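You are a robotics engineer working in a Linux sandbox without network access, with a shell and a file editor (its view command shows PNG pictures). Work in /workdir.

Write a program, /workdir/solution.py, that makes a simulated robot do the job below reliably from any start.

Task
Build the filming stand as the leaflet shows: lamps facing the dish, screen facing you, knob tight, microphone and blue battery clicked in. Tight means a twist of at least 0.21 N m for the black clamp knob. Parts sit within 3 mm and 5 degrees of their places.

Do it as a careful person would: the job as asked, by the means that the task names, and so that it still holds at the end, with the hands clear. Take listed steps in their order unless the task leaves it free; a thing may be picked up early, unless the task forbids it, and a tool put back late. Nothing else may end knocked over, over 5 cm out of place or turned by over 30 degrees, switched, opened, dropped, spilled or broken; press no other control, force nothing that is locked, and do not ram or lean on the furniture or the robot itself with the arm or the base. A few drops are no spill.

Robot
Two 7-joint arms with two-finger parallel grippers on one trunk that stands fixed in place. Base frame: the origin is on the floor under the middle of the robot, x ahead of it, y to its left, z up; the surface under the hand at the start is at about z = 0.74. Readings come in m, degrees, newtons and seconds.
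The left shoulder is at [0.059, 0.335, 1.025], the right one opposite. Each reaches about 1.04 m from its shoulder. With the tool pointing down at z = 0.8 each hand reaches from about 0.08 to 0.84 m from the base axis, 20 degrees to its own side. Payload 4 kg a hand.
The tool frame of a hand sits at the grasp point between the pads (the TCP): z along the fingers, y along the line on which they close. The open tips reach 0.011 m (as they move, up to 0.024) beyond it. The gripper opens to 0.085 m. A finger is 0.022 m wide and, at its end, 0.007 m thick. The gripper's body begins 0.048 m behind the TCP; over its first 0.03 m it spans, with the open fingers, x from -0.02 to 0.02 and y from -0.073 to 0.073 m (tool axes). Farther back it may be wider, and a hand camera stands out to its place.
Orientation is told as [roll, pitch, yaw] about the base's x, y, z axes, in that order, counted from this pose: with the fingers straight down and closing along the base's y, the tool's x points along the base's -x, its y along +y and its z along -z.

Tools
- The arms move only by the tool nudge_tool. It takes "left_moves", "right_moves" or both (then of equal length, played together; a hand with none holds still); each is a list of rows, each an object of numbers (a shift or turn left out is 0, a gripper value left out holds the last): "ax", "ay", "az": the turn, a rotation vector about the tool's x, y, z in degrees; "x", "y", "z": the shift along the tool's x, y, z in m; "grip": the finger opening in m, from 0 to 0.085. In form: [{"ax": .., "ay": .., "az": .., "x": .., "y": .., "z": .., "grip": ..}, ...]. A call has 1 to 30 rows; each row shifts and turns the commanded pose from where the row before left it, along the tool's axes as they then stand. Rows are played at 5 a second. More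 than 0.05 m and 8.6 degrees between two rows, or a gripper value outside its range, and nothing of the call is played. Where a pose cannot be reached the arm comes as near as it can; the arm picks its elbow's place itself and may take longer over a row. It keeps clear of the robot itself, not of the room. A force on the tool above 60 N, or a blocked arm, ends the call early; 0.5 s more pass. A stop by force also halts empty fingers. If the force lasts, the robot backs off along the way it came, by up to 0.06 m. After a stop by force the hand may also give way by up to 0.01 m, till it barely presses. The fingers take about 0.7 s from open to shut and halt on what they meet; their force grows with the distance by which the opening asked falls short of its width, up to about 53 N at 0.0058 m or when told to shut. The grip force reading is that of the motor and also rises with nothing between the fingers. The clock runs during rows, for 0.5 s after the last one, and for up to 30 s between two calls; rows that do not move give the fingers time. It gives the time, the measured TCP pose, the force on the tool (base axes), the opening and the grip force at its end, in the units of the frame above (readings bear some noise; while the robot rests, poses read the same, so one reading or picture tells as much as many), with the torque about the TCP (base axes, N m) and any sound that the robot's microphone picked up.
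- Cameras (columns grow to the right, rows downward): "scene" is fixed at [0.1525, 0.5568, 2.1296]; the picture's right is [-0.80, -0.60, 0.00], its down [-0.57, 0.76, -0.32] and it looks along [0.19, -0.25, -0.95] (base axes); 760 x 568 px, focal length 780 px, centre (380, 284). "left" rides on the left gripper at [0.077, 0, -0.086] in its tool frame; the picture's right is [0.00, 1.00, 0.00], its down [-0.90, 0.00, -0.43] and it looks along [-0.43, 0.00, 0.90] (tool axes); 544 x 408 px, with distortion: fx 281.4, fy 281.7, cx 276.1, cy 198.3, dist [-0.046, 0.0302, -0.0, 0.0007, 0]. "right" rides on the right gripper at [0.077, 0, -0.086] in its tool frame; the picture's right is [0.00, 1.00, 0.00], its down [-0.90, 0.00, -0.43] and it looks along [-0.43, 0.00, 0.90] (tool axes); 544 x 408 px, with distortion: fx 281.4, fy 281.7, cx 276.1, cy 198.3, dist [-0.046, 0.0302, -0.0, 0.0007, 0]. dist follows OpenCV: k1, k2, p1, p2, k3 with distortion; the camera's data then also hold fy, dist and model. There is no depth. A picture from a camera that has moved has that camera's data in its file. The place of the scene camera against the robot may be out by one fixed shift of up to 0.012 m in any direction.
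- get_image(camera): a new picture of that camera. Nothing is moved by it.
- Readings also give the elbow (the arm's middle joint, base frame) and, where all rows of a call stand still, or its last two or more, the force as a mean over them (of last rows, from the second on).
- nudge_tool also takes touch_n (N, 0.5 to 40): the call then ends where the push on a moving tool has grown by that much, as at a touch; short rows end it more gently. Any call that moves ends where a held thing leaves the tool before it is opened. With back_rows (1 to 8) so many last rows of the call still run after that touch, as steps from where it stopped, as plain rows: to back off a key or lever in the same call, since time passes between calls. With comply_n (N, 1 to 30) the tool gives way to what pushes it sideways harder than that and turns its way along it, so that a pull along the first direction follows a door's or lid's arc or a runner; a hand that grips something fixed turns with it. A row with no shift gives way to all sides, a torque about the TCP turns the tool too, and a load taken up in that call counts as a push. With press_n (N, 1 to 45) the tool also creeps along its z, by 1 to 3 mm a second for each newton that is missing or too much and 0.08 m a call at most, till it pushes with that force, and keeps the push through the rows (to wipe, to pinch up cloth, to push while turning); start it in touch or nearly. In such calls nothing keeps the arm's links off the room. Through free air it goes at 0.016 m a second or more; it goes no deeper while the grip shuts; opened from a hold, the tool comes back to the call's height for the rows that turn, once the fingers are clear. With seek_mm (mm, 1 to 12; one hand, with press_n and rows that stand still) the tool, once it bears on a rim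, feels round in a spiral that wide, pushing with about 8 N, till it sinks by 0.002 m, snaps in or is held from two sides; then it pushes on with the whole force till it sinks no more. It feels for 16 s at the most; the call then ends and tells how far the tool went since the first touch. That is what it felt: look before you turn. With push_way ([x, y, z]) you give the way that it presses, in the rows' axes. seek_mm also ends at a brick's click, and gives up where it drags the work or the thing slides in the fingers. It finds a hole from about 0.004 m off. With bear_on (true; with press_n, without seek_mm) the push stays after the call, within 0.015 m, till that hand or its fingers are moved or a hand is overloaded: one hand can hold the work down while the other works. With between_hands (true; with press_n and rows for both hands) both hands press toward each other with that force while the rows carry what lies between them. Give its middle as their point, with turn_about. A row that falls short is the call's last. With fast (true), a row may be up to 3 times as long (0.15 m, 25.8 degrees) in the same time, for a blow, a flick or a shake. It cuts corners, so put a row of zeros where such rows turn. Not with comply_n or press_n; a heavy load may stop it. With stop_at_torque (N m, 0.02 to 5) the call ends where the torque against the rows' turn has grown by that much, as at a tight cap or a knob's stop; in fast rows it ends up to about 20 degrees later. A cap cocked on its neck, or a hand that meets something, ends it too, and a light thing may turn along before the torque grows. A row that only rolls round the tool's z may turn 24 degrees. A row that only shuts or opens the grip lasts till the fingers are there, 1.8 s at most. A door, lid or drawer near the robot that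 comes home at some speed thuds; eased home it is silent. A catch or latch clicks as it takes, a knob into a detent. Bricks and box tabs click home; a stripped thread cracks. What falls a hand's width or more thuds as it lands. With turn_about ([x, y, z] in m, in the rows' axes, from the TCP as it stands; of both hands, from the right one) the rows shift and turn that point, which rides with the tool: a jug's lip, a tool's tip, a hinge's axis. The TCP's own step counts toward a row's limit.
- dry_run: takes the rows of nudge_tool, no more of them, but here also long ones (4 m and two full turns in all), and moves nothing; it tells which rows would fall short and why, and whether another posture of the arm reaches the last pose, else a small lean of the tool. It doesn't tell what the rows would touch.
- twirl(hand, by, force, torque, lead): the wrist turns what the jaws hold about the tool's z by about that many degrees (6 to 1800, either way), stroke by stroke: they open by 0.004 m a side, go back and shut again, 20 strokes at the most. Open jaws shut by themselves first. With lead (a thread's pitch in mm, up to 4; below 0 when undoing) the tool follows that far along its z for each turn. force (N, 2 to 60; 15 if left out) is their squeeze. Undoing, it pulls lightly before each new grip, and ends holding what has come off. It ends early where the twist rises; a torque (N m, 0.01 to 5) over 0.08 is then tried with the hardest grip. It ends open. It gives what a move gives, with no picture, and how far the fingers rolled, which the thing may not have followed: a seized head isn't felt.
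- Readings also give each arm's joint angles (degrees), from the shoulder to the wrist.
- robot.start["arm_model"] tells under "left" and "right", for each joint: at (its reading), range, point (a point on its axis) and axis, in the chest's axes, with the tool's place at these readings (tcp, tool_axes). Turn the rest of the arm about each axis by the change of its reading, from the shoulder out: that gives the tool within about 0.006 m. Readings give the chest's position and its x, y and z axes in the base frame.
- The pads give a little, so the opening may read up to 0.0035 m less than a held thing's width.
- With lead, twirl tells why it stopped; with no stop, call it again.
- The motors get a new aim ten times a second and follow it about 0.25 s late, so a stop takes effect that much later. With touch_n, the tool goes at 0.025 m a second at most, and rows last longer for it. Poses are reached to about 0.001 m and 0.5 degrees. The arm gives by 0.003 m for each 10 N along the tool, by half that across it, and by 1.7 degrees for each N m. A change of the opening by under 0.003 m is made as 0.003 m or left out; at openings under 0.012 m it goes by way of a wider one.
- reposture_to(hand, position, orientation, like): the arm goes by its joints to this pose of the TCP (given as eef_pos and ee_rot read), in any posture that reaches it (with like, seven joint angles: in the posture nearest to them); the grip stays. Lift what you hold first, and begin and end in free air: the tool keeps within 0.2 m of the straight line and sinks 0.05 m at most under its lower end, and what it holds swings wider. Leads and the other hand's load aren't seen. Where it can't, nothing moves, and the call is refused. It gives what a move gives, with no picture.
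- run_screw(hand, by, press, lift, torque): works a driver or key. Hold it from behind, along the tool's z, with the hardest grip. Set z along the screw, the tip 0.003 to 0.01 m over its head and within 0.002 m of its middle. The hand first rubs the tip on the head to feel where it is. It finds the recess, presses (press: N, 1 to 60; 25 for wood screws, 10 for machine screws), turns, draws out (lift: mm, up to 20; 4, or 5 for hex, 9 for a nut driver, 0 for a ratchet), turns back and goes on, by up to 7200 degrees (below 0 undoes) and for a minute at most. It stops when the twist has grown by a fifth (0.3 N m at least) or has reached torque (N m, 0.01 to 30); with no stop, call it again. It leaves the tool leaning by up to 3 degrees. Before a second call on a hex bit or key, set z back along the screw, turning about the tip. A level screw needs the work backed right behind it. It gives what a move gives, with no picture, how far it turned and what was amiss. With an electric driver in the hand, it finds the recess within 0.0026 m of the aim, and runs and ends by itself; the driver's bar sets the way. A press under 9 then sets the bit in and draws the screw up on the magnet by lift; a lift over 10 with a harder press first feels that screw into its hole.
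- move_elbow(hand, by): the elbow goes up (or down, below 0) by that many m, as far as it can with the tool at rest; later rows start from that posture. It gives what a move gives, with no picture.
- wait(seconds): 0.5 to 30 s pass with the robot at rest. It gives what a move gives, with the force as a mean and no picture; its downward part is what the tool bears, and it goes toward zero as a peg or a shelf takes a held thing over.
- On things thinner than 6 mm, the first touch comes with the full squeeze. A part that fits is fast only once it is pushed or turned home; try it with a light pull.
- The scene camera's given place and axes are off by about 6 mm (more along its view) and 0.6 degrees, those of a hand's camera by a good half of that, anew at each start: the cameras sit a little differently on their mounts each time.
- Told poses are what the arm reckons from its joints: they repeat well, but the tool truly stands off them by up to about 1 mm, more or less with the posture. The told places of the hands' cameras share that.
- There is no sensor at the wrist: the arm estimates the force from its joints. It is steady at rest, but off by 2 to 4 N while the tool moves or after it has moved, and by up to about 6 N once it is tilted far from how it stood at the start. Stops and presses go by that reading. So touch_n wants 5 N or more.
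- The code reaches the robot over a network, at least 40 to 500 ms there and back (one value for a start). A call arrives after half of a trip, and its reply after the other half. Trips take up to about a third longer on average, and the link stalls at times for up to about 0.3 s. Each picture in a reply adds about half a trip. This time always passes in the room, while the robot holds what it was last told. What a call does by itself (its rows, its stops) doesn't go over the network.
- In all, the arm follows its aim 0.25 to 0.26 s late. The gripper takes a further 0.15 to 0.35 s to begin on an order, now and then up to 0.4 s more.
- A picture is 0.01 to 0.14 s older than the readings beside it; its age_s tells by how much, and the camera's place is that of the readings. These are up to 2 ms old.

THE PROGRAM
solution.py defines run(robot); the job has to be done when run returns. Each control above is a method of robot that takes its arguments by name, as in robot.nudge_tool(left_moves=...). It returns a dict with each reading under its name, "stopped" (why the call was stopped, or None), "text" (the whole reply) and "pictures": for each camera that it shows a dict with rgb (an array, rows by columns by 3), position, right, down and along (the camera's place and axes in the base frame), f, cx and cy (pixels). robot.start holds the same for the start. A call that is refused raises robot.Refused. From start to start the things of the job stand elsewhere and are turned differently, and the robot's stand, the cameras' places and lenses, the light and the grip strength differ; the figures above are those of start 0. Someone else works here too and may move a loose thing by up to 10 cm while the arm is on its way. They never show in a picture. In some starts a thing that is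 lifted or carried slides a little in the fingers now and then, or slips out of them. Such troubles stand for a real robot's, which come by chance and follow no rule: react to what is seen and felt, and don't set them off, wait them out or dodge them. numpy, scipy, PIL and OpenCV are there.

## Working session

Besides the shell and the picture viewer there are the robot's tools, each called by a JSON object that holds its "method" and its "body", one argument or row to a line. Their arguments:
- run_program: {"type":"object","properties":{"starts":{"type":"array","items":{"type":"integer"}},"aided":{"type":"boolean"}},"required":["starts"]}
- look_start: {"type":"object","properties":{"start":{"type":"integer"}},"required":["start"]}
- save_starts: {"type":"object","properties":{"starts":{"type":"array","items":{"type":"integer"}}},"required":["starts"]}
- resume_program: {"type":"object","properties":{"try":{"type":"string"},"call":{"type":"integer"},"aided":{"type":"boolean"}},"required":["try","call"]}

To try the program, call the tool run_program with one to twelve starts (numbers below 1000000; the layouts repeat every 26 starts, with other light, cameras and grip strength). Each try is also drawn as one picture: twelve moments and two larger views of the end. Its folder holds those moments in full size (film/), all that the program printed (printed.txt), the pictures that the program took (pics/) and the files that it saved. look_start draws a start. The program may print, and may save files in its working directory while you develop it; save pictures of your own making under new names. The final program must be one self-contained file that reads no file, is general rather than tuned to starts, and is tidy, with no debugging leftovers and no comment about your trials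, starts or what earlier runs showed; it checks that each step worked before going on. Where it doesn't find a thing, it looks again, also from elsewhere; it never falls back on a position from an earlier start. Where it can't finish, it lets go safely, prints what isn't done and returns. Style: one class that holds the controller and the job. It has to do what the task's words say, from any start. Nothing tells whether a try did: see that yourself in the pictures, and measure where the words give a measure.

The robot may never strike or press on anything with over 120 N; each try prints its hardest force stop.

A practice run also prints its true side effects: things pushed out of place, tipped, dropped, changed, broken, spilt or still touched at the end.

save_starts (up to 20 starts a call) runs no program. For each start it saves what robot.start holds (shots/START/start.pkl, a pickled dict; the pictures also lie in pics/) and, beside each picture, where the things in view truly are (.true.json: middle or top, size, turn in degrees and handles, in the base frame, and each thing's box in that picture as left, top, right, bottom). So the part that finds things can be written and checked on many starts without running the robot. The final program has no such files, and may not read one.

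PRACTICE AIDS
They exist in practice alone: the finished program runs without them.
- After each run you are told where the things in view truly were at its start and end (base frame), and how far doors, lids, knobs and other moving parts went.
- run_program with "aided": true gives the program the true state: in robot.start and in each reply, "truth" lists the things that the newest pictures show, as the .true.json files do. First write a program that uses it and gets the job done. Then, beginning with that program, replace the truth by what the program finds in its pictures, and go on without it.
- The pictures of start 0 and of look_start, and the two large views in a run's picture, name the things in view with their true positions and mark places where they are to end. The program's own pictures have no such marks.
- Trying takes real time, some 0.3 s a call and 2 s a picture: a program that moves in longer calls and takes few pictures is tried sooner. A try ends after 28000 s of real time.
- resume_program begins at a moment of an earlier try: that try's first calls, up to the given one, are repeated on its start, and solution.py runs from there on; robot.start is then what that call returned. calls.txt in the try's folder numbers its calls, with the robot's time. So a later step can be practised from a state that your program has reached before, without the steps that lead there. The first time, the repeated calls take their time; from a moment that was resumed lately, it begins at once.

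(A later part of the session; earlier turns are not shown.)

```bash
cd /workdir && sed -n 1,420p src/e_job.py
```

```text
# ---------------------------------------------------------------------------------------------
# The job.
# ---------------------------------------------------------------------------------------------

def leaflet_step(name, kind, host, seat, depth, clicks=False, press=(0, 0)):
    """A part's seat in its host, how deep it goes in and where on its top it is pushed home (millimetres)."""
    top = SHAPES[kind].corners[:, 2].max()
    return Record(name=name, kind=kind, host=host, seat=seat, depth=depth * MM, clicks=clicks,
                  press=np.array([press[0] * MM, press[1] * MM, top]))


STEPS = [
    leaflet_step('reflector card', 'card', 'base', at(0, 26, 15), 14),
    leaflet_step('dish', 'dish', 'base', at(0, -30, 15), 4),
    leaflet_step('monitor', 'monitor', 'base', at(-78, 72, 15), 20),
    leaflet_step('power bank', 'power bank', 'base', at(78, 72, 15), 20),
    leaflet_step('left stalk', 'stalk', 'base', at(-100, -30, 15), 25),
    leaflet_step('right stalk', 'stalk', 'base', at(100, -30, 15), 25),
    leaflet_step('left lamp', 'head', 'left stalk', at(3, 0, 70, 90), 20),
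    leaflet_step('right lamp', 'head', 'right stalk', at(-3, 0, 70, -90), 20),
    leaflet_step('left diffuser', 'diffuser', 'left lamp', at(0, -12.65, 4.5), 45.5),
    leaflet_step('right diffuser', 'diffuser', 'right lamp', at(0, -12.65, 4.5), 45.5),
    leaflet_step('left lamp battery', 'yellow battery', 'left lamp', at(0, 5, 28), 22),
    leaflet_step('right lamp battery', 'yellow battery', 'right lamp', at(0, 5, 28), 22),
    leaflet_step('column', 'column', 'base', at(0, 70, 15), 50),
    leaflet_step('boom', 'boom', 'column', at(0, -32.5, 146), 24, press=(0, 50)),
    leaflet_step('knob', 'knob', 'boom', at(0, 32.5, 32), 8),
    leaflet_step('microphone', 'microphone', 'boom', at(0, 80.3, 18), 14, clicks=True),
    leaflet_step('camera', 'camera', 'boom', at(0, -67.5, 1.2), 18),
    leaflet_step('windshield', 'windshield', 'microphone', at(0, 0, 34), 26),
    leaflet_step('blue battery', 'blue battery', 'camera', at(0, 0, 25), 22, clicks=True),
]
TRAYS = ('grey tray', 'beige tray')
HOLDERS = [('card', 'grey tray', at(-75, 35, 10)), ('monitor', 'grey tray', at(80, 35, 10)),
           ('column', 'grey tray', at(-105, 115, 10)), ('stalk', 'grey tray', at(-20, 115, 10)),
           ('stalk', 'grey tray', at(40, 115, 10)), ('diffuser', 'beige tray', at(-100, 110, 10)),
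           ('diffuser', 'beige tray', at(-10, 110, 10))]
SEARCH_ORDER = ['boom', 'dish', 'windshield', 'yellow battery', 'blue battery', 'monitor', 'head', 'camera',
                'microphone', 'knob', 'card', 'power bank', 'diffuser', 'column', 'stalk']
DARK_KINDS = ('head', 'camera', 'microphone', 'knob')  # these may be taken for one another
KNOB_PITCH, KNOB_TWIST = 1.25, 0.36
FACING_YAW = -90
BASE_LIFT = 0.02
GIVE = 0.3 * MM  # of the arm along the tool, for each newton

HANDS = ('left', 'right')
OTHER = {'left': 'right', 'right': 'left'}
SIDE = {'left': 1, 'right': -1}
EASY_POSTURES = {'left': [-38, 15, 0, 81, 0, 84, 126], 'right': [-22, 9, 0, 88, 0, 83, 118]}
ROOM = box_set([as_box(block(1100, 2400, 0, TABLE / MM, 750)), as_box(block(500, 1100, 0, 880, -80))])
WALL = box_set([as_box(block(2000, 200, 0, 2000, 500, -900))])  # counted from the middle of the work
FLAT = spreads(0.05, 4, 4, 0.2)
LEANING = spreads(1, 4, 4, 0.6)
SEATED = spreads(0.8, 1.5, 1.5, 0.3)


class StandBuilder:
    """Drives the robot, keeps track of where everything is, and works through the leaflet."""

    def __init__(self, robot):
        self.robot, self.readings = robot, dict(robot.start)
        chest = pose(np.transpose(robot.start['chest axes']), robot.start['chest position'])
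        self.arms = {hand: make_arm(robot.start['arm_model'][hand], chest) for hand in HANDS}
        self.tools = {hand: self.read_tool(hand) for hand in HANDS}
        self.told_mounts = {hand: [] for hand in HANDS}
        self.corrections = {hand: np.eye(4) for hand in HANDS}
        self.tried = {hand: [] for hand in HANDS}
        self.furniture, self.parts, self.built, self.held = {}, [], {}, {}
        self.unseen = box_set([as_box(block(900, 2000, 0, 975, 700))])
        self.edge, self.middle, self.clicked = None, 0.1, False

    # ----- The robot's state ------------------------------------------------------------------

    def read_tool(self, hand):
        roll, pitch, yaw = self.readings[f'{hand}_ee_rot']
        return pose(tool_rotation(yaw, pitch, roll), self.readings[f'{hand}_eef_pos'])

    def set_tool(self, hand, tool):
        self.tools[hand] = tool
        if hand in self.held:
            self.held[hand].pose = tool @ inverse(self.held[hand].grasp.pose)

    def joints(self, hand):
        return np.array(self.readings[f'{hand}_joint angles'], float)

    def opening(self, hand):
        return float(np.clip(self.readings[f'{hand}_width'], 0, OPEN))

    def call(self, control, **arguments):
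        try:
            reply = getattr(self.robot, control)(**arguments)
        except self.robot.Refused as refusal:
            raise RuntimeError(f'{control} was refused: {refusal}') from refusal
        self.readings.update(reply)
        self.clicked |= any(sound in str(reply.get('heard')) for sound in ('click', 'snap'))
        for hand in HANDS:
            self.set_tool(hand, self.read_tool(hand))
        return reply

    def spans(self, hand, width):
        """Whether the fingers stand as they do on something of this width."""
        return max(0.3 * width, width - 0.007) < self.opening(hand)

    def check_hold(self, hand):
        """Raises if the hand should hold a part and its fingers have shut further than that allows."""
        part = self.held.get(hand)
        if part and not self.spans(hand, part.grasp.width):
            del self.held[hand]
            part.doubtful = True
            raise RuntimeError(f'the {part.kind} slipped out of the {hand} hand')

    # ----- What stands where --------------------------------------------------------------------

    def things(self, *without):
        everything = [*self.furniture.values(), *self.parts]
        return [thing for thing in everything if thing.pose is not None and not any(thing is other for other in without)]

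    def known(self, *without):
        return [(thing.shape, thing.pose) for thing in self.things(*without)]

    def scenery(self, *without):
        """The boxes of the ground (table and plates) and of everything that stands on it."""
        ground, others = [ROOM], [self.unseen, placed(WALL, pose(position=self.middle * EY))]
        for thing in self.things(*without):
            boxes = placed(thing.shape.hull, thing.pose)
            plates = int(thing.shape.floor > 0)
            ground.append(some(boxes, slice(plates)))
            others.append(some(boxes, slice(plates, None)))
        return joined(ground), joined(others)

    def arm_boxes(self, hand):
        return arm_boxes(self.arms[hand], self.joints(hand), self.tools[hand], self.opening(hand))

    def obstacles(self, hand):
        return joined([*self.scenery(self.held.get(hand)), self.arm_boxes(OTHER[hand])])

    def body(self, hand):
        """The boxes of the hand and of what it holds, in the tool frame."""
        part = self.held.get(hand)
        return loaded_hand(part.shape, part.grasp) if part else hand_boxes(self.opening(hand))

    def add_part(self, kind, t):
        self.parts.append(Record(kind=kind, shape=SHAPES[kind], pose=t, doubtful=t is None, grasp=None, jammed=False))
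        return self.parts[-1]

    def is_loose(self, part):
        return not any(part is other for other in [*self.built.values(), *self.held.values()])

    def move_stand(self, name, t):
        """Notes a new pose for a built part; whatever is built on it goes along."""
        change = t @ inverse(self.built[name].pose)
        for step in STEPS:
            if step.host == name and step.name in self.built:
                self.move_stand(step.name, change @ self.built[step.name].pose)
        self.built[name].pose = t

    # ----- Moving -----------------------------------------------------------------------------

    def play_together(self, rows, **options):
        """Plays equally many rows for each of some hands and tells why they were stopped, if they were."""
        stopped = None
        for first in range(0, max(map(len, rows.values()), default=0), 30):
            if not stopped:
                stopped = self.call('nudge_tool', **{f'{hand}_moves': rows[hand][first:first + 30] for hand in rows}, **options)['stopped']
        return stopped

    def play(self, hand, rows, **options):
        stopped = self.play_together({hand: rows}, **options)
        self.check_hold(hand)
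        return stopped

    def shift_to(self, hand, goal, step=0.02, opening=None):
        """A short straight move through free air; a hand that starts from a push may need a second go."""
        rows = [] if opening is None else [{'grip': opening}]
        for _ in range(2):
            stopped = self.play(hand, rows + rows_along(self.tools[hand], straight_way(self.tools[hand], goal, step, 6)) + [{}])
            short = np.linalg.norm(goal[:3, 3] - self.tools[hand][:3, 3])
            if stopped or short < 0.004:
                break
        if stopped or short > 0.008:
            raise RuntimeError(f'the {hand} hand did not arrive: {stopped or "it fell short"}')

    def feel_to(self, hand, goal, force=8):
        """A slow straight move that ends at a touch; tells by how much it fell short."""
        self.play(hand, rows_along(self.tools[hand], straight_way(self.tools[hand], goal, 0.004, 1.5)), touch_n=force)
        return np.linalg.norm(goal[:3, 3] - self.tools[hand][:3, 3])

    def grip(self, hand, opening):
        self.call('nudge_tool', **{f'{hand}_moves': [{'grip': opening}, {}]})

    def let_go(self, hand):
        part = self.held.pop(hand)
        self.grip(hand, best_opening(part.grasp.width, self.tools[hand], self.scenery(part)[1]))

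    def rise(self, hand, least=0.03):
        """Goes straight up until the hand and its load are clear of everything."""
        goal = cleared(self.body(hand), self.tools[hand], joined(self.scenery(self.held.get(hand))), least)
        self.shift_to(hand, goal, 0.012 if hand in self.held else 0.025)

    def route(self, hand, goal):
        return plan_route(self.arms[hand], self.joints(hand), self.tools[hand], goal, self.body(hand), self.obstacles(hand))

    def rest_joints(self, hand):
        arm, easy = self.arms[hand], np.array(EASY_POSTURES[hand], float)
        return followed(arm, easy, straight_way(forward(arm, easy[None])[0][0], self.rest_pose(hand)))[-1]

    def resting_boxes(self, hand):
        return arm_boxes(self.arms[hand], self.rest_joints(hand), self.rest_pose(hand), OPEN)

    def route_from_rest(self, hand, goal, body, obstacles, margin=0.02):
        """The route that the arm would take from its resting posture, or None."""
        return plan_route(self.arms[hand], self.rest_joints(hand), self.rest_pose(hand), goal, body, obstacles, margin)

    def follow(self, hand, route):
        loaded = hand in self.held
        pace, rows = (0.04, 8.2) if loaded else (0.07, 17), []
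        for start, end, long_way in route.legs:
            if np.abs(start - end).max() > 1e-6:
                rows += rows_along(start, straight_way(start, end, *pace, long_way)) + [{}]
        stopped = self.play(hand, rows + [{}], fast=not loaded)
        miss = inverse(route.legs[-1][1]) @ self.tools[hand]
        if stopped or np.linalg.norm(miss[:3, 3]) > 0.012 or angle_of(miss) > 6:
            raise RuntimeError(f'the {hand} hand did not arrive: {stopped or "it fell short"}')
        if elbow_swivel(self.arms[hand], self.joints(hand)) > 28:
            self.call('move_elbow', hand=hand, by=0.3)

    def travel(self, hand, goal):
        """Takes the hand to a pose clear of things, by way of its resting posture if need be."""
        route = self.route(hand, goal)
        if route is None:
            self.unwind(hand)
            route = self.route(hand, goal)
        if route is None:
            raise RuntimeError(f'there is no way for the {hand} hand')
        self.follow(hand, route)

    def unwind(self, hand):
        """Brings the arm back to an easy posture at its side."""
        route = self.route(hand, self.rest_pose(hand))
        if route:
            self.follow(hand, route)
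        else:
            self.shift_to(hand, shifted(self.tools[hand], max(1.1 - self.tools[hand][2, 3], 0) * EZ), 0.03)
        self.call('reposture_to', hand=hand, position=self.rest_pose(hand)[:3, 3].tolist(),
                  orientation=[0, 0, 90 * SIDE[hand]], like=EASY_POSTURES[hand])
        self.check_hold(hand)

    def rest_pose(self, hand):
        return pose(tool_rotation(90 * SIDE[hand]), (0.41, self.middle + 0.53 * SIDE[hand], 1.07))

    def rest(self, hand):
        if np.linalg.norm(self.tools[hand][:3, 3] - self.rest_pose(hand)[:3, 3]) > 0.03:
            self.travel(hand, self.rest_pose(hand))

    # ----- Looking ----------------------------------------------------------------------------

    def view_of(self, hand, picture):
        told = camera_pose(picture)
        self.told_mounts[hand].append(inverse(self.read_tool(hand)) @ told)
        mount = np.median(self.told_mounts[hand], 0)
        self.set_tool(hand, told @ inverse(pose(Rotation.from_matrix(mount[:3, :3]).as_matrix(), mount[:3, 3])))
        fingers = placed(joined([finger_boxes(self.opening(hand)), link_boxes(self.opening(hand))]), self.tools[hand])
        return make_view(picture, hand, self.tools[hand], joined([fingers, self.arm_boxes(OTHER[hand])]), self.corrections[hand])

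    def look(self, hand):
        return self.view_of(hand, self.robot.get_image(camera=hand)['pictures'][hand])

    def look_at(self, hand, target, distance, sight=-EZ, yaw=None):
        """A list with a view of a point, taken roughly along `sight`; empty if there is no way to take one."""
        if self.opening(hand) < OPEN - 0.005:
            self.grip(hand, OPEN)
        tools, obstacles = np.concatenate([viewpoints(target, distance * more) for more in (1, 1.25)]), self.obstacles(hand)
        like = self.tools[hand][:3, :3] if yaw is None else tool_rotation(yaw, -10)
        sights = tools[:, :3, :3] @ SIGHT
        costs = (0.7 * strain(self.arms[hand], tools) + (angle_between(sights, sight) / 14) ** 2
                 + (angle_of(like.T @ tools[:, :3, :3]) / (70 if yaw is None else 20)) ** 2
                 + 2 * (np.arange(len(tools)) >= len(STANCES)))
        if yaw is None:
            costs += 8 * boxes_hide(obstacles, target - distance * sights, target - 0.03 * sights, -2 * MM)
        order = np.argsort(costs)[:min(np.isfinite(costs).sum(), 500)]
        order = order[box_gaps(hand_boxes(OPEN), tools[order], obstacles) > 0.021]
        for tool in best_distinct(ANY_TOOL, tools[order], -costs[order], 0.04, 12):
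            route = self.route(hand, tool)
            if route:
                self.follow(hand, route)
                return [self.look(hand)]
        return []

    def look_round(self, target, distance, count=3, slant=28):
        """Views of a point from several sides, by the hand on its side."""
        hand = 'left' if target[1] > 0.02 else 'right'
        self.rest(OTHER[hand])
        ways = turn(EZ, CHANCE.uniform(-20, 20) + (np.arange(count) - (count - 1) / 2) * 270 / count) @ turn(EY, -slant) @ -EZ
        return [view for way in ways for view in self.look_at(hand, target, distance, way)]

    def survey(self, offset=0):
        """Views of both trays, of the table round them and of the base."""
        views = []
        for hand, tray in zip(HANDS, (self.furniture['grey tray'], self.furniture['beige tray'])):
            self.rest(OTHER[hand])
            for k in range(4):
                yaw = SIDE[hand] * (25 + 85 * k + offset)
                for side in (-1, 1) if k < 2 else (1, -1):
                    views += self.look_at(hand, tray.pose[:3, 3] + 0.02 * EX + side * 0.14 * turn(EZ, yaw) @ EX, 0.35, yaw=yaw)
                if k < 3:
                    views += self.look_at(hand, self.built['base'].pose[:3, 3], 0.3, yaw=yaw + 20 * SIDE[hand])
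        return views

    def work_area(self):
        """Two corners of the part of the table where the kit may lie."""
        trays = np.array([self.furniture[name].pose[:2, 3] for name in TRAYS])
        return np.array([self.edge, trays[:, 1].min() - 0.36]), trays.max(0) + (0.33, 0.33)

    def find_furniture(self):
        """Finds the trays, the base and the leaflet from high above, and returns the views."""
        views = [self.view_of(hand, self.robot.start['pictures'][hand]) for hand in HANDS]
        for yaw, pitch, out in ((25, 0, 0.2), (15, -25, 0.22), (70, -10, 0.3), (25, 10, 0.4)):
            for hand in HANDS:
                wrist = pose(tool_rotation(SIDE[hand] * yaw, pitch), (0.45, 0.05 + SIDE[hand] * out, 1.42))
                self.travel(hand, wrist @ at(z=310))
                views.append(self.look(hand))
            if len(views) < 6:
                continue
            for name in ('beige tray', 'grey tray', 'base', 'leaflet'):
                if name not in self.furniture and (name != 'leaflet' or len(self.furniture) == 3):
                    middle = np.mean([thing.pose[:2, 3] for thing in self.things()] or [0], 0)
                    t = (search_leaflet(views, self.known(), middle + (0.26, 0)) if name == 'leaflet'
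                         else search_board(SHAPES[name], views, self.known(), (0.3, -0.7), (0.95, 0.8)))
                    if t is not None:
                        self.furniture[name] = Record(kind=name, shape=SHAPES[name], pose=t, doubtful=False, grasp=None)
            if len(self.furniture) == 4:
                self.built['base'] = self.furniture['base']
                self.middle = np.mean([self.furniture[name].pose[1, 3] for name in TRAYS])
                return views
        raise RuntimeError('the trays, the base and the leaflet were not all found')

    def find_everything(self):
        """Surveys the table, calibrates the cameras on the trays and the base, and finds the parts."""
        views = self.find_furniture()
        expected = [(kind, self.furniture[tray].pose @ place) for kind, tray, place in HOLDERS]
        self.unseen = joined([box_set([as_box(block(900, 2000, 0, 865, 700))])] + [placed(SHAPES[kind].hull, t) for kind, t in expected])
        views += self.survey()
        calibrate(views, [self.furniture[name] for name in ('base', 'grey tray', 'beige tray')], self.corrections, self.known()[3:])
        leaflet, middle = self.furniture['leaflet'], self.built['base'].pose[:3, 3]
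        again = search_leaflet(views, self.known(leaflet), leaflet.pose[:2, 3])
        leaflet.pose = leaflet.pose if again is None else again
        self.edge = table_edge(views, (0.2, middle[1] - 0.45), (middle[0], middle[1] + 0.45))
        for kind, tray, place in HOLDERS:
            shape, t = SHAPES[kind], self.furniture[tray].pose @ place
            guesses = scattered(shape, np.array([t, t @ at(yaw=180)]), 100, 0.002, SLIDING)
            near = best_views(views, apply(t, shape.middle), 8)
            found = best_of(shape, fits_from(shape, guesses, near, self.known(), MM, ON_TABLE, spreads(0.02, 3, 2, 0.02)))
            self.add_part(kind, found.pose if is_plausible(found) and pose_distances(shape, found.pose[None], t)[0] < 2.1 * shape.radius else None)
        for kind in SEARCH_ORDER:
            while sum(part.kind == kind for part in self.parts) < sum(step.kind == kind for step in STEPS):
                self.add_part(kind, None)
        self.find_parts([part for part in self.parts if part.pose is None], views)

    def find_parts(self, parts, views):
        """Searches the whole table for parts, those that show beyond doubt first, and looks closer at the others."""
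        results = {}
        for part in parts:
            part.pose = None
        for good_enough in (is_certain, is_plausible):
            for k, part in sorted(enumerate(parts), key=lambda item: SEARCH_ORDER.index(item[1].kind)):
                if part.pose is None:
                    results[k] = self.find_in(part, views, *self.work_area(), good_enough)
        self.unseen = box_set([])
        for k, found in results.items():
            if found and not is_settled(found):
                self.look_closer(parts[k])

    def find_in(self, part, views, low, high, good_enough=is_plausible):
        """Searches the views for a part between two corners of the table, and notes what comes of it."""
        heights = TABLE + 0.007, TABLE + 0.007 + min(1.7 * part.shape.radius, 0.09)
        found = search(part.shape, views, self.known(part), [*low, heights[0]], [*high, heights[1]])
        found = found if found and good_enough(found) else None
        part.pose, part.doubtful = found and found.pose, not found
        return found

    def look_closer(self, part):
        """Makes sure of a part's pose from near by."""
        middle = apply(part.pose, part.shape.middle)
        views = self.look_round(middle, 0.17 + part.shape.radius, slant=33)
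        if len(views) > 1:
            found = fit_at(part.shape, middle, views, self.known(part))
            again = judged(part.shape, fitted(part.shape, part.pose, views, self.known(part)), views, self.known(part))
            found = max((found, laid_flat(part.shape, again, views, self.known(part))), key=lambda result: result.evidence)
            good = is_plausible(found) and found.edges > 0.42 and not is_buried(part.shape, found.pose, self.known(part))
            part.pose, part.doubtful = found.pose if good else None, not good

    def find_again(self, part):
        """Looks for a part that may not be where it was: first there and near there, then on the whole table."""
        if part.pose is not None:
            middle, others = apply(part.pose, part.shape.middle), self.known(part)
            was, part.doubtful = part.pose, True
            views = self.look_round((middle + (*middle[:2], TABLE)) / 2, 0.3, 4, 24)
            still = judged(part.shape, fitted(part.shape, was, views, others, spreads(2, 3, 3, 2), 3), views, others)
            found = self.find_in(part, views, np.maximum(middle[:2] - 0.2, self.work_area()[0]), middle[:2] + 0.2)
            elsewhere = found is None or pose_distances(part.shape, found.pose[None], was)[0] > 2 * part.shape.radius
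            if is_plausible(still) and still.edges > 0.45 and (elsewhere or still.evidence > found.evidence):
                part.pose, part.doubtful = laid_flat(part.shape, still, views, others).pose, False
            elif found and not is_settled(found):
                self.look_closer(part)
        alike = [other for other in self.parts if other.kind in DARK_KINDS and self.is_loose(other)]
        for offset, parts in ((25, [part]), (50, alike if part.kind in DARK_KINDS else [part])):
            if part.doubtful:
                self.find_parts(parts, self.survey(offset))
        if part.doubtful:
            raise RuntimeError(f'the {part.kind} is nowhere to be seen')

    def see_held(self, hand, views):
        """Measures how the held part sits between the pads."""
        part, tool = self.held[hand], self.tools[hand]
        axes, pads = tool[:3, :3], apply(tool, 0.01 * EZ)
        freedom = np.diag([0.0, 1, 0, 1, 0, 1]) @ np.kron(np.eye(2), axes.T) @ across_sight(views, apply(part.pose, part.shape.middle))
        belief = spreads(2 if part.kind == 'dish' else 0.5, 2, 0.9 * len(views), 0.4, axes[:, [2, 0, 1]])
        found = refitted(part.shape, part.pose, views, self.known(part), belief, 0.008, freedom, pads)
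```

```bash
cd /workdir && sed -n 420,740p src/e_job.py
```

```text
        found = refitted(part.shape, part.pose, views, self.known(part), belief, 0.008, freedom, pads)
        if found.edges > 0.25:
            part.pose, part.grasp.pose = found.pose, inverse(found.pose) @ tool
        elif found.due > 60:
            raise RuntimeError(f'the {part.kind} does not sit in the hand as it should')

    def see_stand(self, view, host):
        """Measures the base, and the built part that is to take the next one."""
        for name in dict.fromkeys(('base', host)):
            thing = self.built[name]
            belief, freedom = (spreads(0.02, 1, 2, 0.02), ON_TABLE) if name == 'base' else (SEATED, np.diag([0.2, 0.2, 0.3, 1, 1, 0]))
            found = refitted(thing.shape, thing.pose, [view], self.known(thing), belief, 0.003, freedom)
            if found.edges > 0.3 and found.due > 100:
                self.move_stand(name, found.pose)
            elif found.due > 500 and name == 'base':
                thing.doubtful = True
                raise RuntimeError('the base is not where it was')

    def find_base_again(self):
        base = self.built['base']
        middle = base.pose[:3, 3]
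        views = self.look_round(middle, 0.36, 3, 22)
        others = [(thing.shape, thing.pose) for thing in self.things() if self.is_loose(thing)]
        guesses = scattered(base.shape, base.pose[None], 3000, 0.05, np.diag([0, 0, 0.6, 1, 1, 0]))
        found = best_of(base.shape, fits_from(base.shape, guesses, views, others, 0.015, ON_TABLE, STANDING))
        if found.edges < 0.35:
            raise RuntimeError('the base was not found again')
        self.move_stand('base', found.pose)
        base.doubtful = False

    # ----- Planning how to take a part ------------------------------------------------------------

    def joints_after(self, hand, joints, part, grasp, tools, obstacles, loaded=False):
        """An arm's joints after it has come down on each tool pose in turn, with the part from the first on; or None."""
        arm, carrying = self.arms[hand], loaded_hand(part.shape, grasp)
        now, aside = forward(arm, joints[None])[0][0], self.resting_boxes(OTHER[hand])
        for tool in tools:
            about = obstacles if loaded else joined([obstacles, placed(part.shape.hull, tool @ inverse(grasp.pose))])
            body = carrying if loaded else hand_boxes(OPEN)
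            above, after = cleared(body, tool, about), cleared(carrying, tool, obstacles)
            down = straight_way(above, tool, 0.01)
            if box_gaps(hand_boxes(min(grasp.width + PLAY, OPEN)), down, obstacles).min() < 0.5 * MM:
                return None
            route = plan_route(arm, joints, now, above, body, joined([about, aside]))
            track = route and followed(arm, route.joints, np.concatenate([down[::3], straight_way(tool, after, 0.03)]))
            if track is None:
                return None
            joints, now, loaded = track[-1], after, True
        return joints

    def can_go(self, hand, *task):
        """Whether an arm can do that from where it is, or else from its resting posture."""
        return any(self.joints_after(hand, joints, *task) is not None for joints in (self.joints(hand), self.rest_joints(hand)))

    def can_pass(self, giver, part, first, second, poses, obstacles):
        """Whether the giver can take a part from the first pose to the second, and the other hand from there to the third."""
        start, meeting, goal = poses
        taker, arm = OTHER[giver], self.arms[giver]
        joints = self.joints_after(giver, self.rest_joints(giver), part, first, [start @ first.pose, meeting @ first.pose], obstacles)
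        track = None if joints is None else followed(arm, joints, (meeting @ first.pose)[None])
        if track is None:
            return False
        holding = [arm_boxes(arm, track[0], meeting @ first.pose, first.width), placed(part.shape.hull, meeting)]
        route = self.route_from_rest(taker, meeting @ second.pose @ STEP_BACK, hand_boxes(OPEN), joined([obstacles, *holding]), 0.023)
        track = route and followed(self.arms[taker], route.joints, (meeting @ second.pose)[None])
        return track is not None and self.joints_after(taker, track[0], part, second, [goal @ second.pose], obstacles, True) is not None

    def plan_transfer(self, part, goals, extra, usable=None, without=()):
        """How to get a part to one of the goal poses: with one hand, or by passing it to the other; or None."""
        grasps, (ground, others) = grasps_of(part.kind), self.scenery(part, *without)
        obstacles, starts = joined([ground, others]), part.pose[None]
        if part.shape.folds == ROUND:
            level = np.cross(EZ, part.pose[:3, 2]) + 1e-6 * EY
            starts = nearest_alike(part.shape, part.pose, pose(np.stack([np.cross(level, part.pose[:3, 2]), level, part.pose[:3, 2]], 1))) @ part.shape.symmetries
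        picks = grasp_options(self.arms, part.shape, grasps, starts, ground, others, 70, 45)
        if not any(np.isfinite(costs).any() for costs in picks.costs.values()):
            return None
        places = grasp_options(self.arms, part.shape, grasps, goals, ground, others, 62, 28)
        for hand in HANDS:
            picks.costs[hand] += grasps.cost[:, None] + 0.4 * (angle_of(inverse(self.tools[hand]) @ picks.tools) / 180) ** 2
            picks.costs[hand] += sum(0.7 + 3 * are_alike(picks.tools, tool, 25) for tool in self.tried[hand])
            places.costs[hand] += extra + (0 if usable is None else np.where(usable, 0, np.inf)[:, None])
        passing = None
        for _ in range(40):
            totals = {hand: picks.costs[hand].min(1) + places.costs[hand].min(1) for hand in HANDS}
            hand = min(HANDS, key=lambda h: totals[h].min())
            g = np.argmin(totals[hand])
            if totals[hand][g] > 7 and passing is None:
                passing = self.plan_passing(part, grasps, starts, goals, picks, places, obstacles) or False
            if not np.isfinite(totals[hand][g]) or (passing and passing.cost < totals[hand][g]):
                break
            s, grasp = np.argmin(picks.costs[hand][g]), chosen(grasps, g)
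            p = np.argmin(places.costs[hand][g] + 0.6 * (angle_of(inverse(starts[s]) @ goals) / 180) ** 2)
            if self.can_go(hand, part, grasp, [picks.tools[g, s], places.tools[g, p]], obstacles):
                return Record(cost=totals[hand][g], hand=hand, grasp=grasp, start=starts[s], goal=goals[p], second=None)
            failed, k = (places, p) if self.can_go(hand, part, grasp, [picks.tools[g, s]], obstacles) else (picks, s)
            failed.costs[hand][are_alike(failed.tools, failed.tools[g, k])] = np.inf
        return passing or None

    def plan_passing(self, part, grasps, starts, goals, picks, places, obstacles):
        """A plan in which one hand lifts the part and the other takes it over in the air, or None."""
        pairs = []
        for giver in HANDS:
            costs = picks.costs[giver].min(1), places.costs[OTHER[giver]].min(1) + grasps.cost
            pairs += [(cost, giver, a, b) for cost, a, b in itertools.islice(grasp_pairs(grasps, *costs, opposed, 0.004), 10)]
        for cost, giver, a, b in sorted(pairs)[:10]:
            taker, first, second = OTHER[giver], chosen(grasps, a), chosen(grasps, b)
            s, p = np.argmin(picks.costs[giver][a]), np.argmin(places.costs[taker][b])
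            for meeting in meeting_poses(self.arms, {giver: first, taker: second}, part.shape, obstacles)[:4]:
                if self.can_pass(giver, part, first, second, (starts[s], meeting, goals[p]), obstacles):
                    return Record(cost=cost + 4, hand=giver, grasp=first, start=starts[s], goal=goals[p], second=second, meeting=meeting)
        return None

    def spare_places(self, part, most=30):
        """Poses in which the part would lie flat on a free patch of a tray, and what each costs."""
        grid = grid_between((-0.12, -0.12, 0), (0.12, 0.12, 0), (0.03, 0.03, 1)).reshape(-1, 3)
        spots = np.vstack([apply(self.furniture[name].pose, grid + SHAPES[name].floor * EZ) for name in TRAYS])
        r = turn(EZ, np.arange(0, 360, 30)) @ levelled(part.shape, part.pose)
        lying = pose(r, -((part.shape.corners - part.shape.middle) @ r[0, 2]).min() * EZ - r @ part.shape.middle)
        goals = shifted(lying, spots[:, None]).reshape(-1, 4, 4)
        gaps = box_gaps(part.shape.hull, goals, self.scenery(part)[1], 0.05)
        middles = np.repeat(spots, len(r), 0)
        rim = np.tile(np.repeat(np.abs(grid).max(1), len(r)), 2) + 0.8 * part.shape.radius - 0.13
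        costs = (((0.05 - gaps) / 0.02) ** 2 + (np.maximum(rim, 0) / 0.02) ** 2
                 + 3 * np.linalg.norm(middles - part.pose[:3, 3], axis=1)
                 + (np.maximum(0.24 - np.abs(middles[:, 1] - self.built['base'].pose[1, 3]), 0) / 0.03) ** 2)
        best = np.argsort(np.where(gaps > 0.01, costs, np.inf))[:min(np.sum(gaps > 0.01), most)]
        return goals[best], costs[best]

    # ----- Taking, passing and putting down -------------------------------------------------------

    def shut_on(self, hand, kind, grasp):
        self.grip(hand, max(grasp.width - 0.003, 0) if grasp.edgewise else 0)
        if not self.spans(hand, grasp.width) or self.opening(hand) > grasp.width + 0.005:
            self.grip(hand, min(grasp.width + 0.016, OPEN))
            raise RuntimeError(f'the {hand} hand did not get hold of the {kind}')

    def close_on(self, hand, part, grasp):
        """Shuts the fingers on a part and notes how it is held."""
        self.shut_on(hand, part.kind, grasp)
        short = (inverse(part.pose @ grasp.pose) @ self.tools[hand])[:3, 3] * (1, 0, 1)
        part.grasp = Record(**{**vars(grasp), 'pose': grasp.pose @ pose(position=short)})
        part.doubtful, self.held[hand] = False, part

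    def reach_round(self, hand, part, grasp):
        """Looks at a part from above and comes down round it."""
        if self.opening(hand) < OPEN - 0.005:
            self.grip(hand, OPEN)
        above = cleared(hand_boxes(OPEN), part.pose @ grasp.pose, joined(self.scenery()))
        self.travel(hand, above)
        view, part.doubtful = self.look(hand), True
        belief, freedom = (FLAT, ON_TABLE) if lean_of(part.shape, part.pose) < 0.5 else (LEANING, np.diag([0.2, 0.2, 1, 1, 1, 0]))
        found = refitted(part.shape, part.pose, [view], self.known(part), belief, 0.003, freedom)
        if found.edges < 0.33 or found.colours < 0.25 or found.moved > 0.008:
            raise RuntimeError(f'the {part.kind} is not as it was')
        part.pose = found.pose
        tool = part.pose @ grasp.pose
        opening = best_opening(grasp.width, tool, self.scenery(part)[1])
        self.shift_to(hand, shifted(tool, (above[2, 3] - tool[2, 3]) * EZ), opening=opening)
        if self.feel_to(hand, tool) > 0.004:
            raise RuntimeError(f'the {hand} hand met something on its way down to the {part.kind}')

    def pass_over(self, giver, plan):
        """Holds the part out, and lets the other hand take it."""
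        part, taker = self.held[giver], OTHER[giver]
        self.travel(giver, plan.meeting @ part.grasp.pose)
        self.see_held(giver, [self.look(giver)])
        if self.opening(taker) < OPEN - 0.005:
            self.grip(taker, OPEN)
        self.travel(taker, part.pose @ plan.second.pose @ STEP_BACK)
        views = [self.look(taker)]
        self.see_held(giver, [self.look(giver), *views])
        freedom = across_sight(views, apply(part.pose, part.shape.middle))
        found = refitted(part.shape, part.pose, views, self.known(part), spreads(1, 1, 0.8, 0.8), 0.002, freedom)
        if found.edges > 0.3:
            part.grasp.pose = inverse(found.pose) @ self.tools[giver]
            part.pose = found.pose
        tool = part.pose @ plan.second.pose
        self.shift_to(taker, tool @ STEP_BACK, opening=min(plan.second.width + 0.014, OPEN))
        if self.feel_to(taker, tool) > 0.004:
            raise RuntimeError(f'the {taker} hand could not reach round the {part.kind}')
        self.check_hold(giver)
        width = part.grasp.width
        self.close_on(taker, part, plan.second)
        del self.held[giver]
        self.grip(giver, min(width + 0.014, OPEN))
        self.shift_to(giver, self.tools[giver] @ STEP_BACK, 0.012)
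        self.check_hold(taker)
        self.rest(giver)

    def take(self, part, plan):
        """Grips a part as planned, and returns the hand."""
        part.pose = plan.start
        self.tried[plan.hand].append(plan.start @ plan.grasp.pose)
        self.rest(OTHER[plan.hand])
        self.reach_round(plan.hand, part, plan.grasp)
        self.close_on(plan.hand, part, plan.grasp)
        return plan.hand

    def fetch(self, part, plan):
        """Carries out a plan as far as holding the part in the hand that is to place it, and returns that hand."""
        self.rise(self.take(part, plan))
        if plan.second is None:
            return plan.hand
        self.pass_over(plan.hand, plan)
        return OTHER[plan.hand]

    def put_down(self, hand, goal):
        part = self.held[hand]
        self.travel(hand, cleared(self.body(hand), goal @ part.grasp.pose, joined(self.scenery(part))))
        self.feel_to(hand, shifted(goal @ part.grasp.pose, -0.012 * EZ), 6)
        self.let_go(hand)
        part.doubtful = True
        self.rise(hand, 0.05)

    def set_aside(self, part, plan=None):
        """Takes a part that is in the way, or lies badly, to a free patch of a tray."""
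        plan = plan or self.plan_transfer(part, *self.spare_places(part))
        if plan is None:
            raise RuntimeError(f'the {part.kind} is in the way and cannot be moved')
        self.put_down(self.fetch(part, plan), plan.goal)
        self.find_again(part)

    def free_hand(self, hand):
        """After a trouble: puts down what the hand holds, or else opens it, and takes it clear."""
        part = self.held.get(hand)
        if part:
            self.rise(hand, 0.01)
            goals, extra = self.spare_places(part)
            grasp = Record(**{name: np.array([value]) for name, value in vars(part.grasp).items()})
            options = grasp_options({hand: self.arms[hand]}, part.shape, grasp, goals, *self.scenery(part), 85, 45)
            costs, obstacles = options.costs[hand][0] + extra, joined(self.scenery(part))
            for k in np.argsort(costs)[:12]:
                if np.isfinite(costs[k]) and self.can_go(hand, part, part.grasp, [options.tools[0, k]], obstacles, True):
                    return self.put_down(hand, goals[k])
            return self.put_down(hand, shifted(part.pose, apply(goals[0], part.shape.middle) - apply(part.pose, part.shape.middle)))
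        if box_gaps(self.body(hand), self.tools[hand], joined(self.scenery()))[0] < 0.015:
            self.rise(hand)

    # ----- The leaflet's steps --------------------------------------------------------------------

    def base_amiss(self):
        """By how many degrees the base has to turn to face the robot."""
        return wrapped(FACING_YAW - heading(self.built['base'].pose[:3, 0]))

    def place_base(self):
        """Brings the base within easy reach, with its front to the robot."""
        base = self.built['base']
        target = np.array([max(self.edge + 0.115, min(base.pose[0, 3], 0.52)), self.middle])
        for _ in range(8):
            amiss = self.base_amiss()
            far = base.pose[0, 3] > target[0] + 0.04
            if abs(amiss) < 10 and not far:
                return
            plan = self.plan_base(target, amiss) or (far and self.plan_base(target, 0))
            if not plan:
                raise RuntimeError('there is no way to move the base')
            if abs(amiss) < 10 and base.pose[0, 3] - plan.way[-1, 0, 3] < 0.03:
                return
            if plan.blocking:
                self.set_aside(plan.blocking[0])
            else:
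                self.carry_base(plan)
                self.find_base_again()
        raise RuntimeError('the base did not come all the way')

    def plan_base(self, target, amiss):
        """The way for the base, a grasp for each hand and the loose parts that lie in that way; or None."""
        base, grasps = self.built['base'], grasps_of('base')
        fixed = joined(placed(thing.shape.hull, thing.pose) for thing in self.furniture.values() if thing is not base)
        loose = [part for part in self.parts if part.pose is not None]
        boxes = [placed(part.shape.hull, part.pose) for part in loose]
        lift, suiting = (BASE_LIFT, balanced) if abs(amiss) > 15 else (0, apart)
        way = base_way(base.pose, target, amiss, lift, base.shape.hull, fixed, joined(boxes))
        gaps = [box_gaps(base.shape.hull, way, one) for one in boxes]
        blocking = [part for part, gap in zip(loose, gaps) if gap.min() < min(MM, gap[0] - 2 * MM)]
        grasps = chosen(grasps, (grasps.cost < 0.6) & (grasps.pose[:, 2, 2] < -0.8) & (grasps.pose[:, 2, 3] > 0.041))
        options = grasp_options(self.arms, base.shape, grasps, way[[*range(0, len(way), 3), -1]], *self.scenery(base, *blocking), 45, 25)
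        costs = [options.costs[hand].mean(1) + 3 * grasps.cost + 1.5 * np.abs(grasps.pose[:, 0, 1]) for hand in HANDS]
        for _, *pair in itertools.islice(grasp_pairs(grasps, *costs, suiting, 0.025), 40):
            for order in (1, -1):
                holds = {hand: chosen(grasps, g) for hand, g in zip(HANDS[::order], pair[::order])}
                if self.can_carry(holds, way):
                    return Record(holds=holds, way=way, blocking=blocking)
        return None

    def can_carry(self, holds, way):
        """Whether the arms, one after the other, can get from their resting postures to the base and along its way."""
        scenery, arms = joined(self.scenery()), []
        for hand, hold in holds.items():
            tools, arm = way @ hold.pose, self.arms[hand]
            above = shifted(cleared(hand_boxes(OPEN), tools[0], scenery), 0.005 * EZ)
            route = self.route_from_rest(hand, above, hand_boxes(OPEN), joined([scenery, *[boxes[0] for boxes in arms]]), 0.025)
            track = route and followed(arm, route.joints, tools)
            if track is None:
                return False
            arms.append([arm_boxes(arm, joints, tool, hold.width + 0.022) for joints, tool in zip(track, tools)])
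        return all(box_gaps(one, np.eye(4), other)[0] > 0.005 for one, other in zip(*arms))

    def carry_base(self, plan):
        """Takes the base by two of its sockets, moves it along the planned way and lets go."""
        base = self.built['base']
        for hand in HANDS:
            self.unwind(hand)
        for hand, hold in plan.holds.items():
            self.reach_round(hand, base, hold)
        try:
            for hand in HANDS:
                self.shut_on(hand, 'base', plan.holds[hand])
            starts = dict(self.tools)
            way = shifted(plan.way, 0.2 * (plan.way[:, 2:3, 3] - plan.way[0, 2, 3]) * EZ)  # the arms sag under the load
            moves = np.concatenate([straight_way(a, b, 0.007, 3) for a, b in zip(way, way[1:])]) @ inverse(way[0])
            if self.play_together({hand: rows_along(starts[hand], moves @ starts[hand]) + [{}] for hand in HANDS}):
                holding = [hand for hand in HANDS if self.spans(hand, plan.holds[hand].width)]
                drops = {hand: (starts[hand][2, 3] - self.tools[hand][2, 3]) * np.linspace(0.1, 1, 10)[:, None] * EZ for hand in holding}
                self.play_together({hand: rows_along(self.tools[hand], shifted(self.tools[hand], drops[hand])) for hand in holding}, touch_n=20)
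            moved = self.tools['left'] @ inverse(starts['left']) @ base.pose
            base.pose = pose(turn(EZ, heading(moved[:3, 0])), [*moved[:2, 3], TABLE])
        finally:
            self.play_together({hand: [{'grip': plan.holds[hand].width + 0.018}, {}] for hand in HANDS})
        for hand in HANDS:
```

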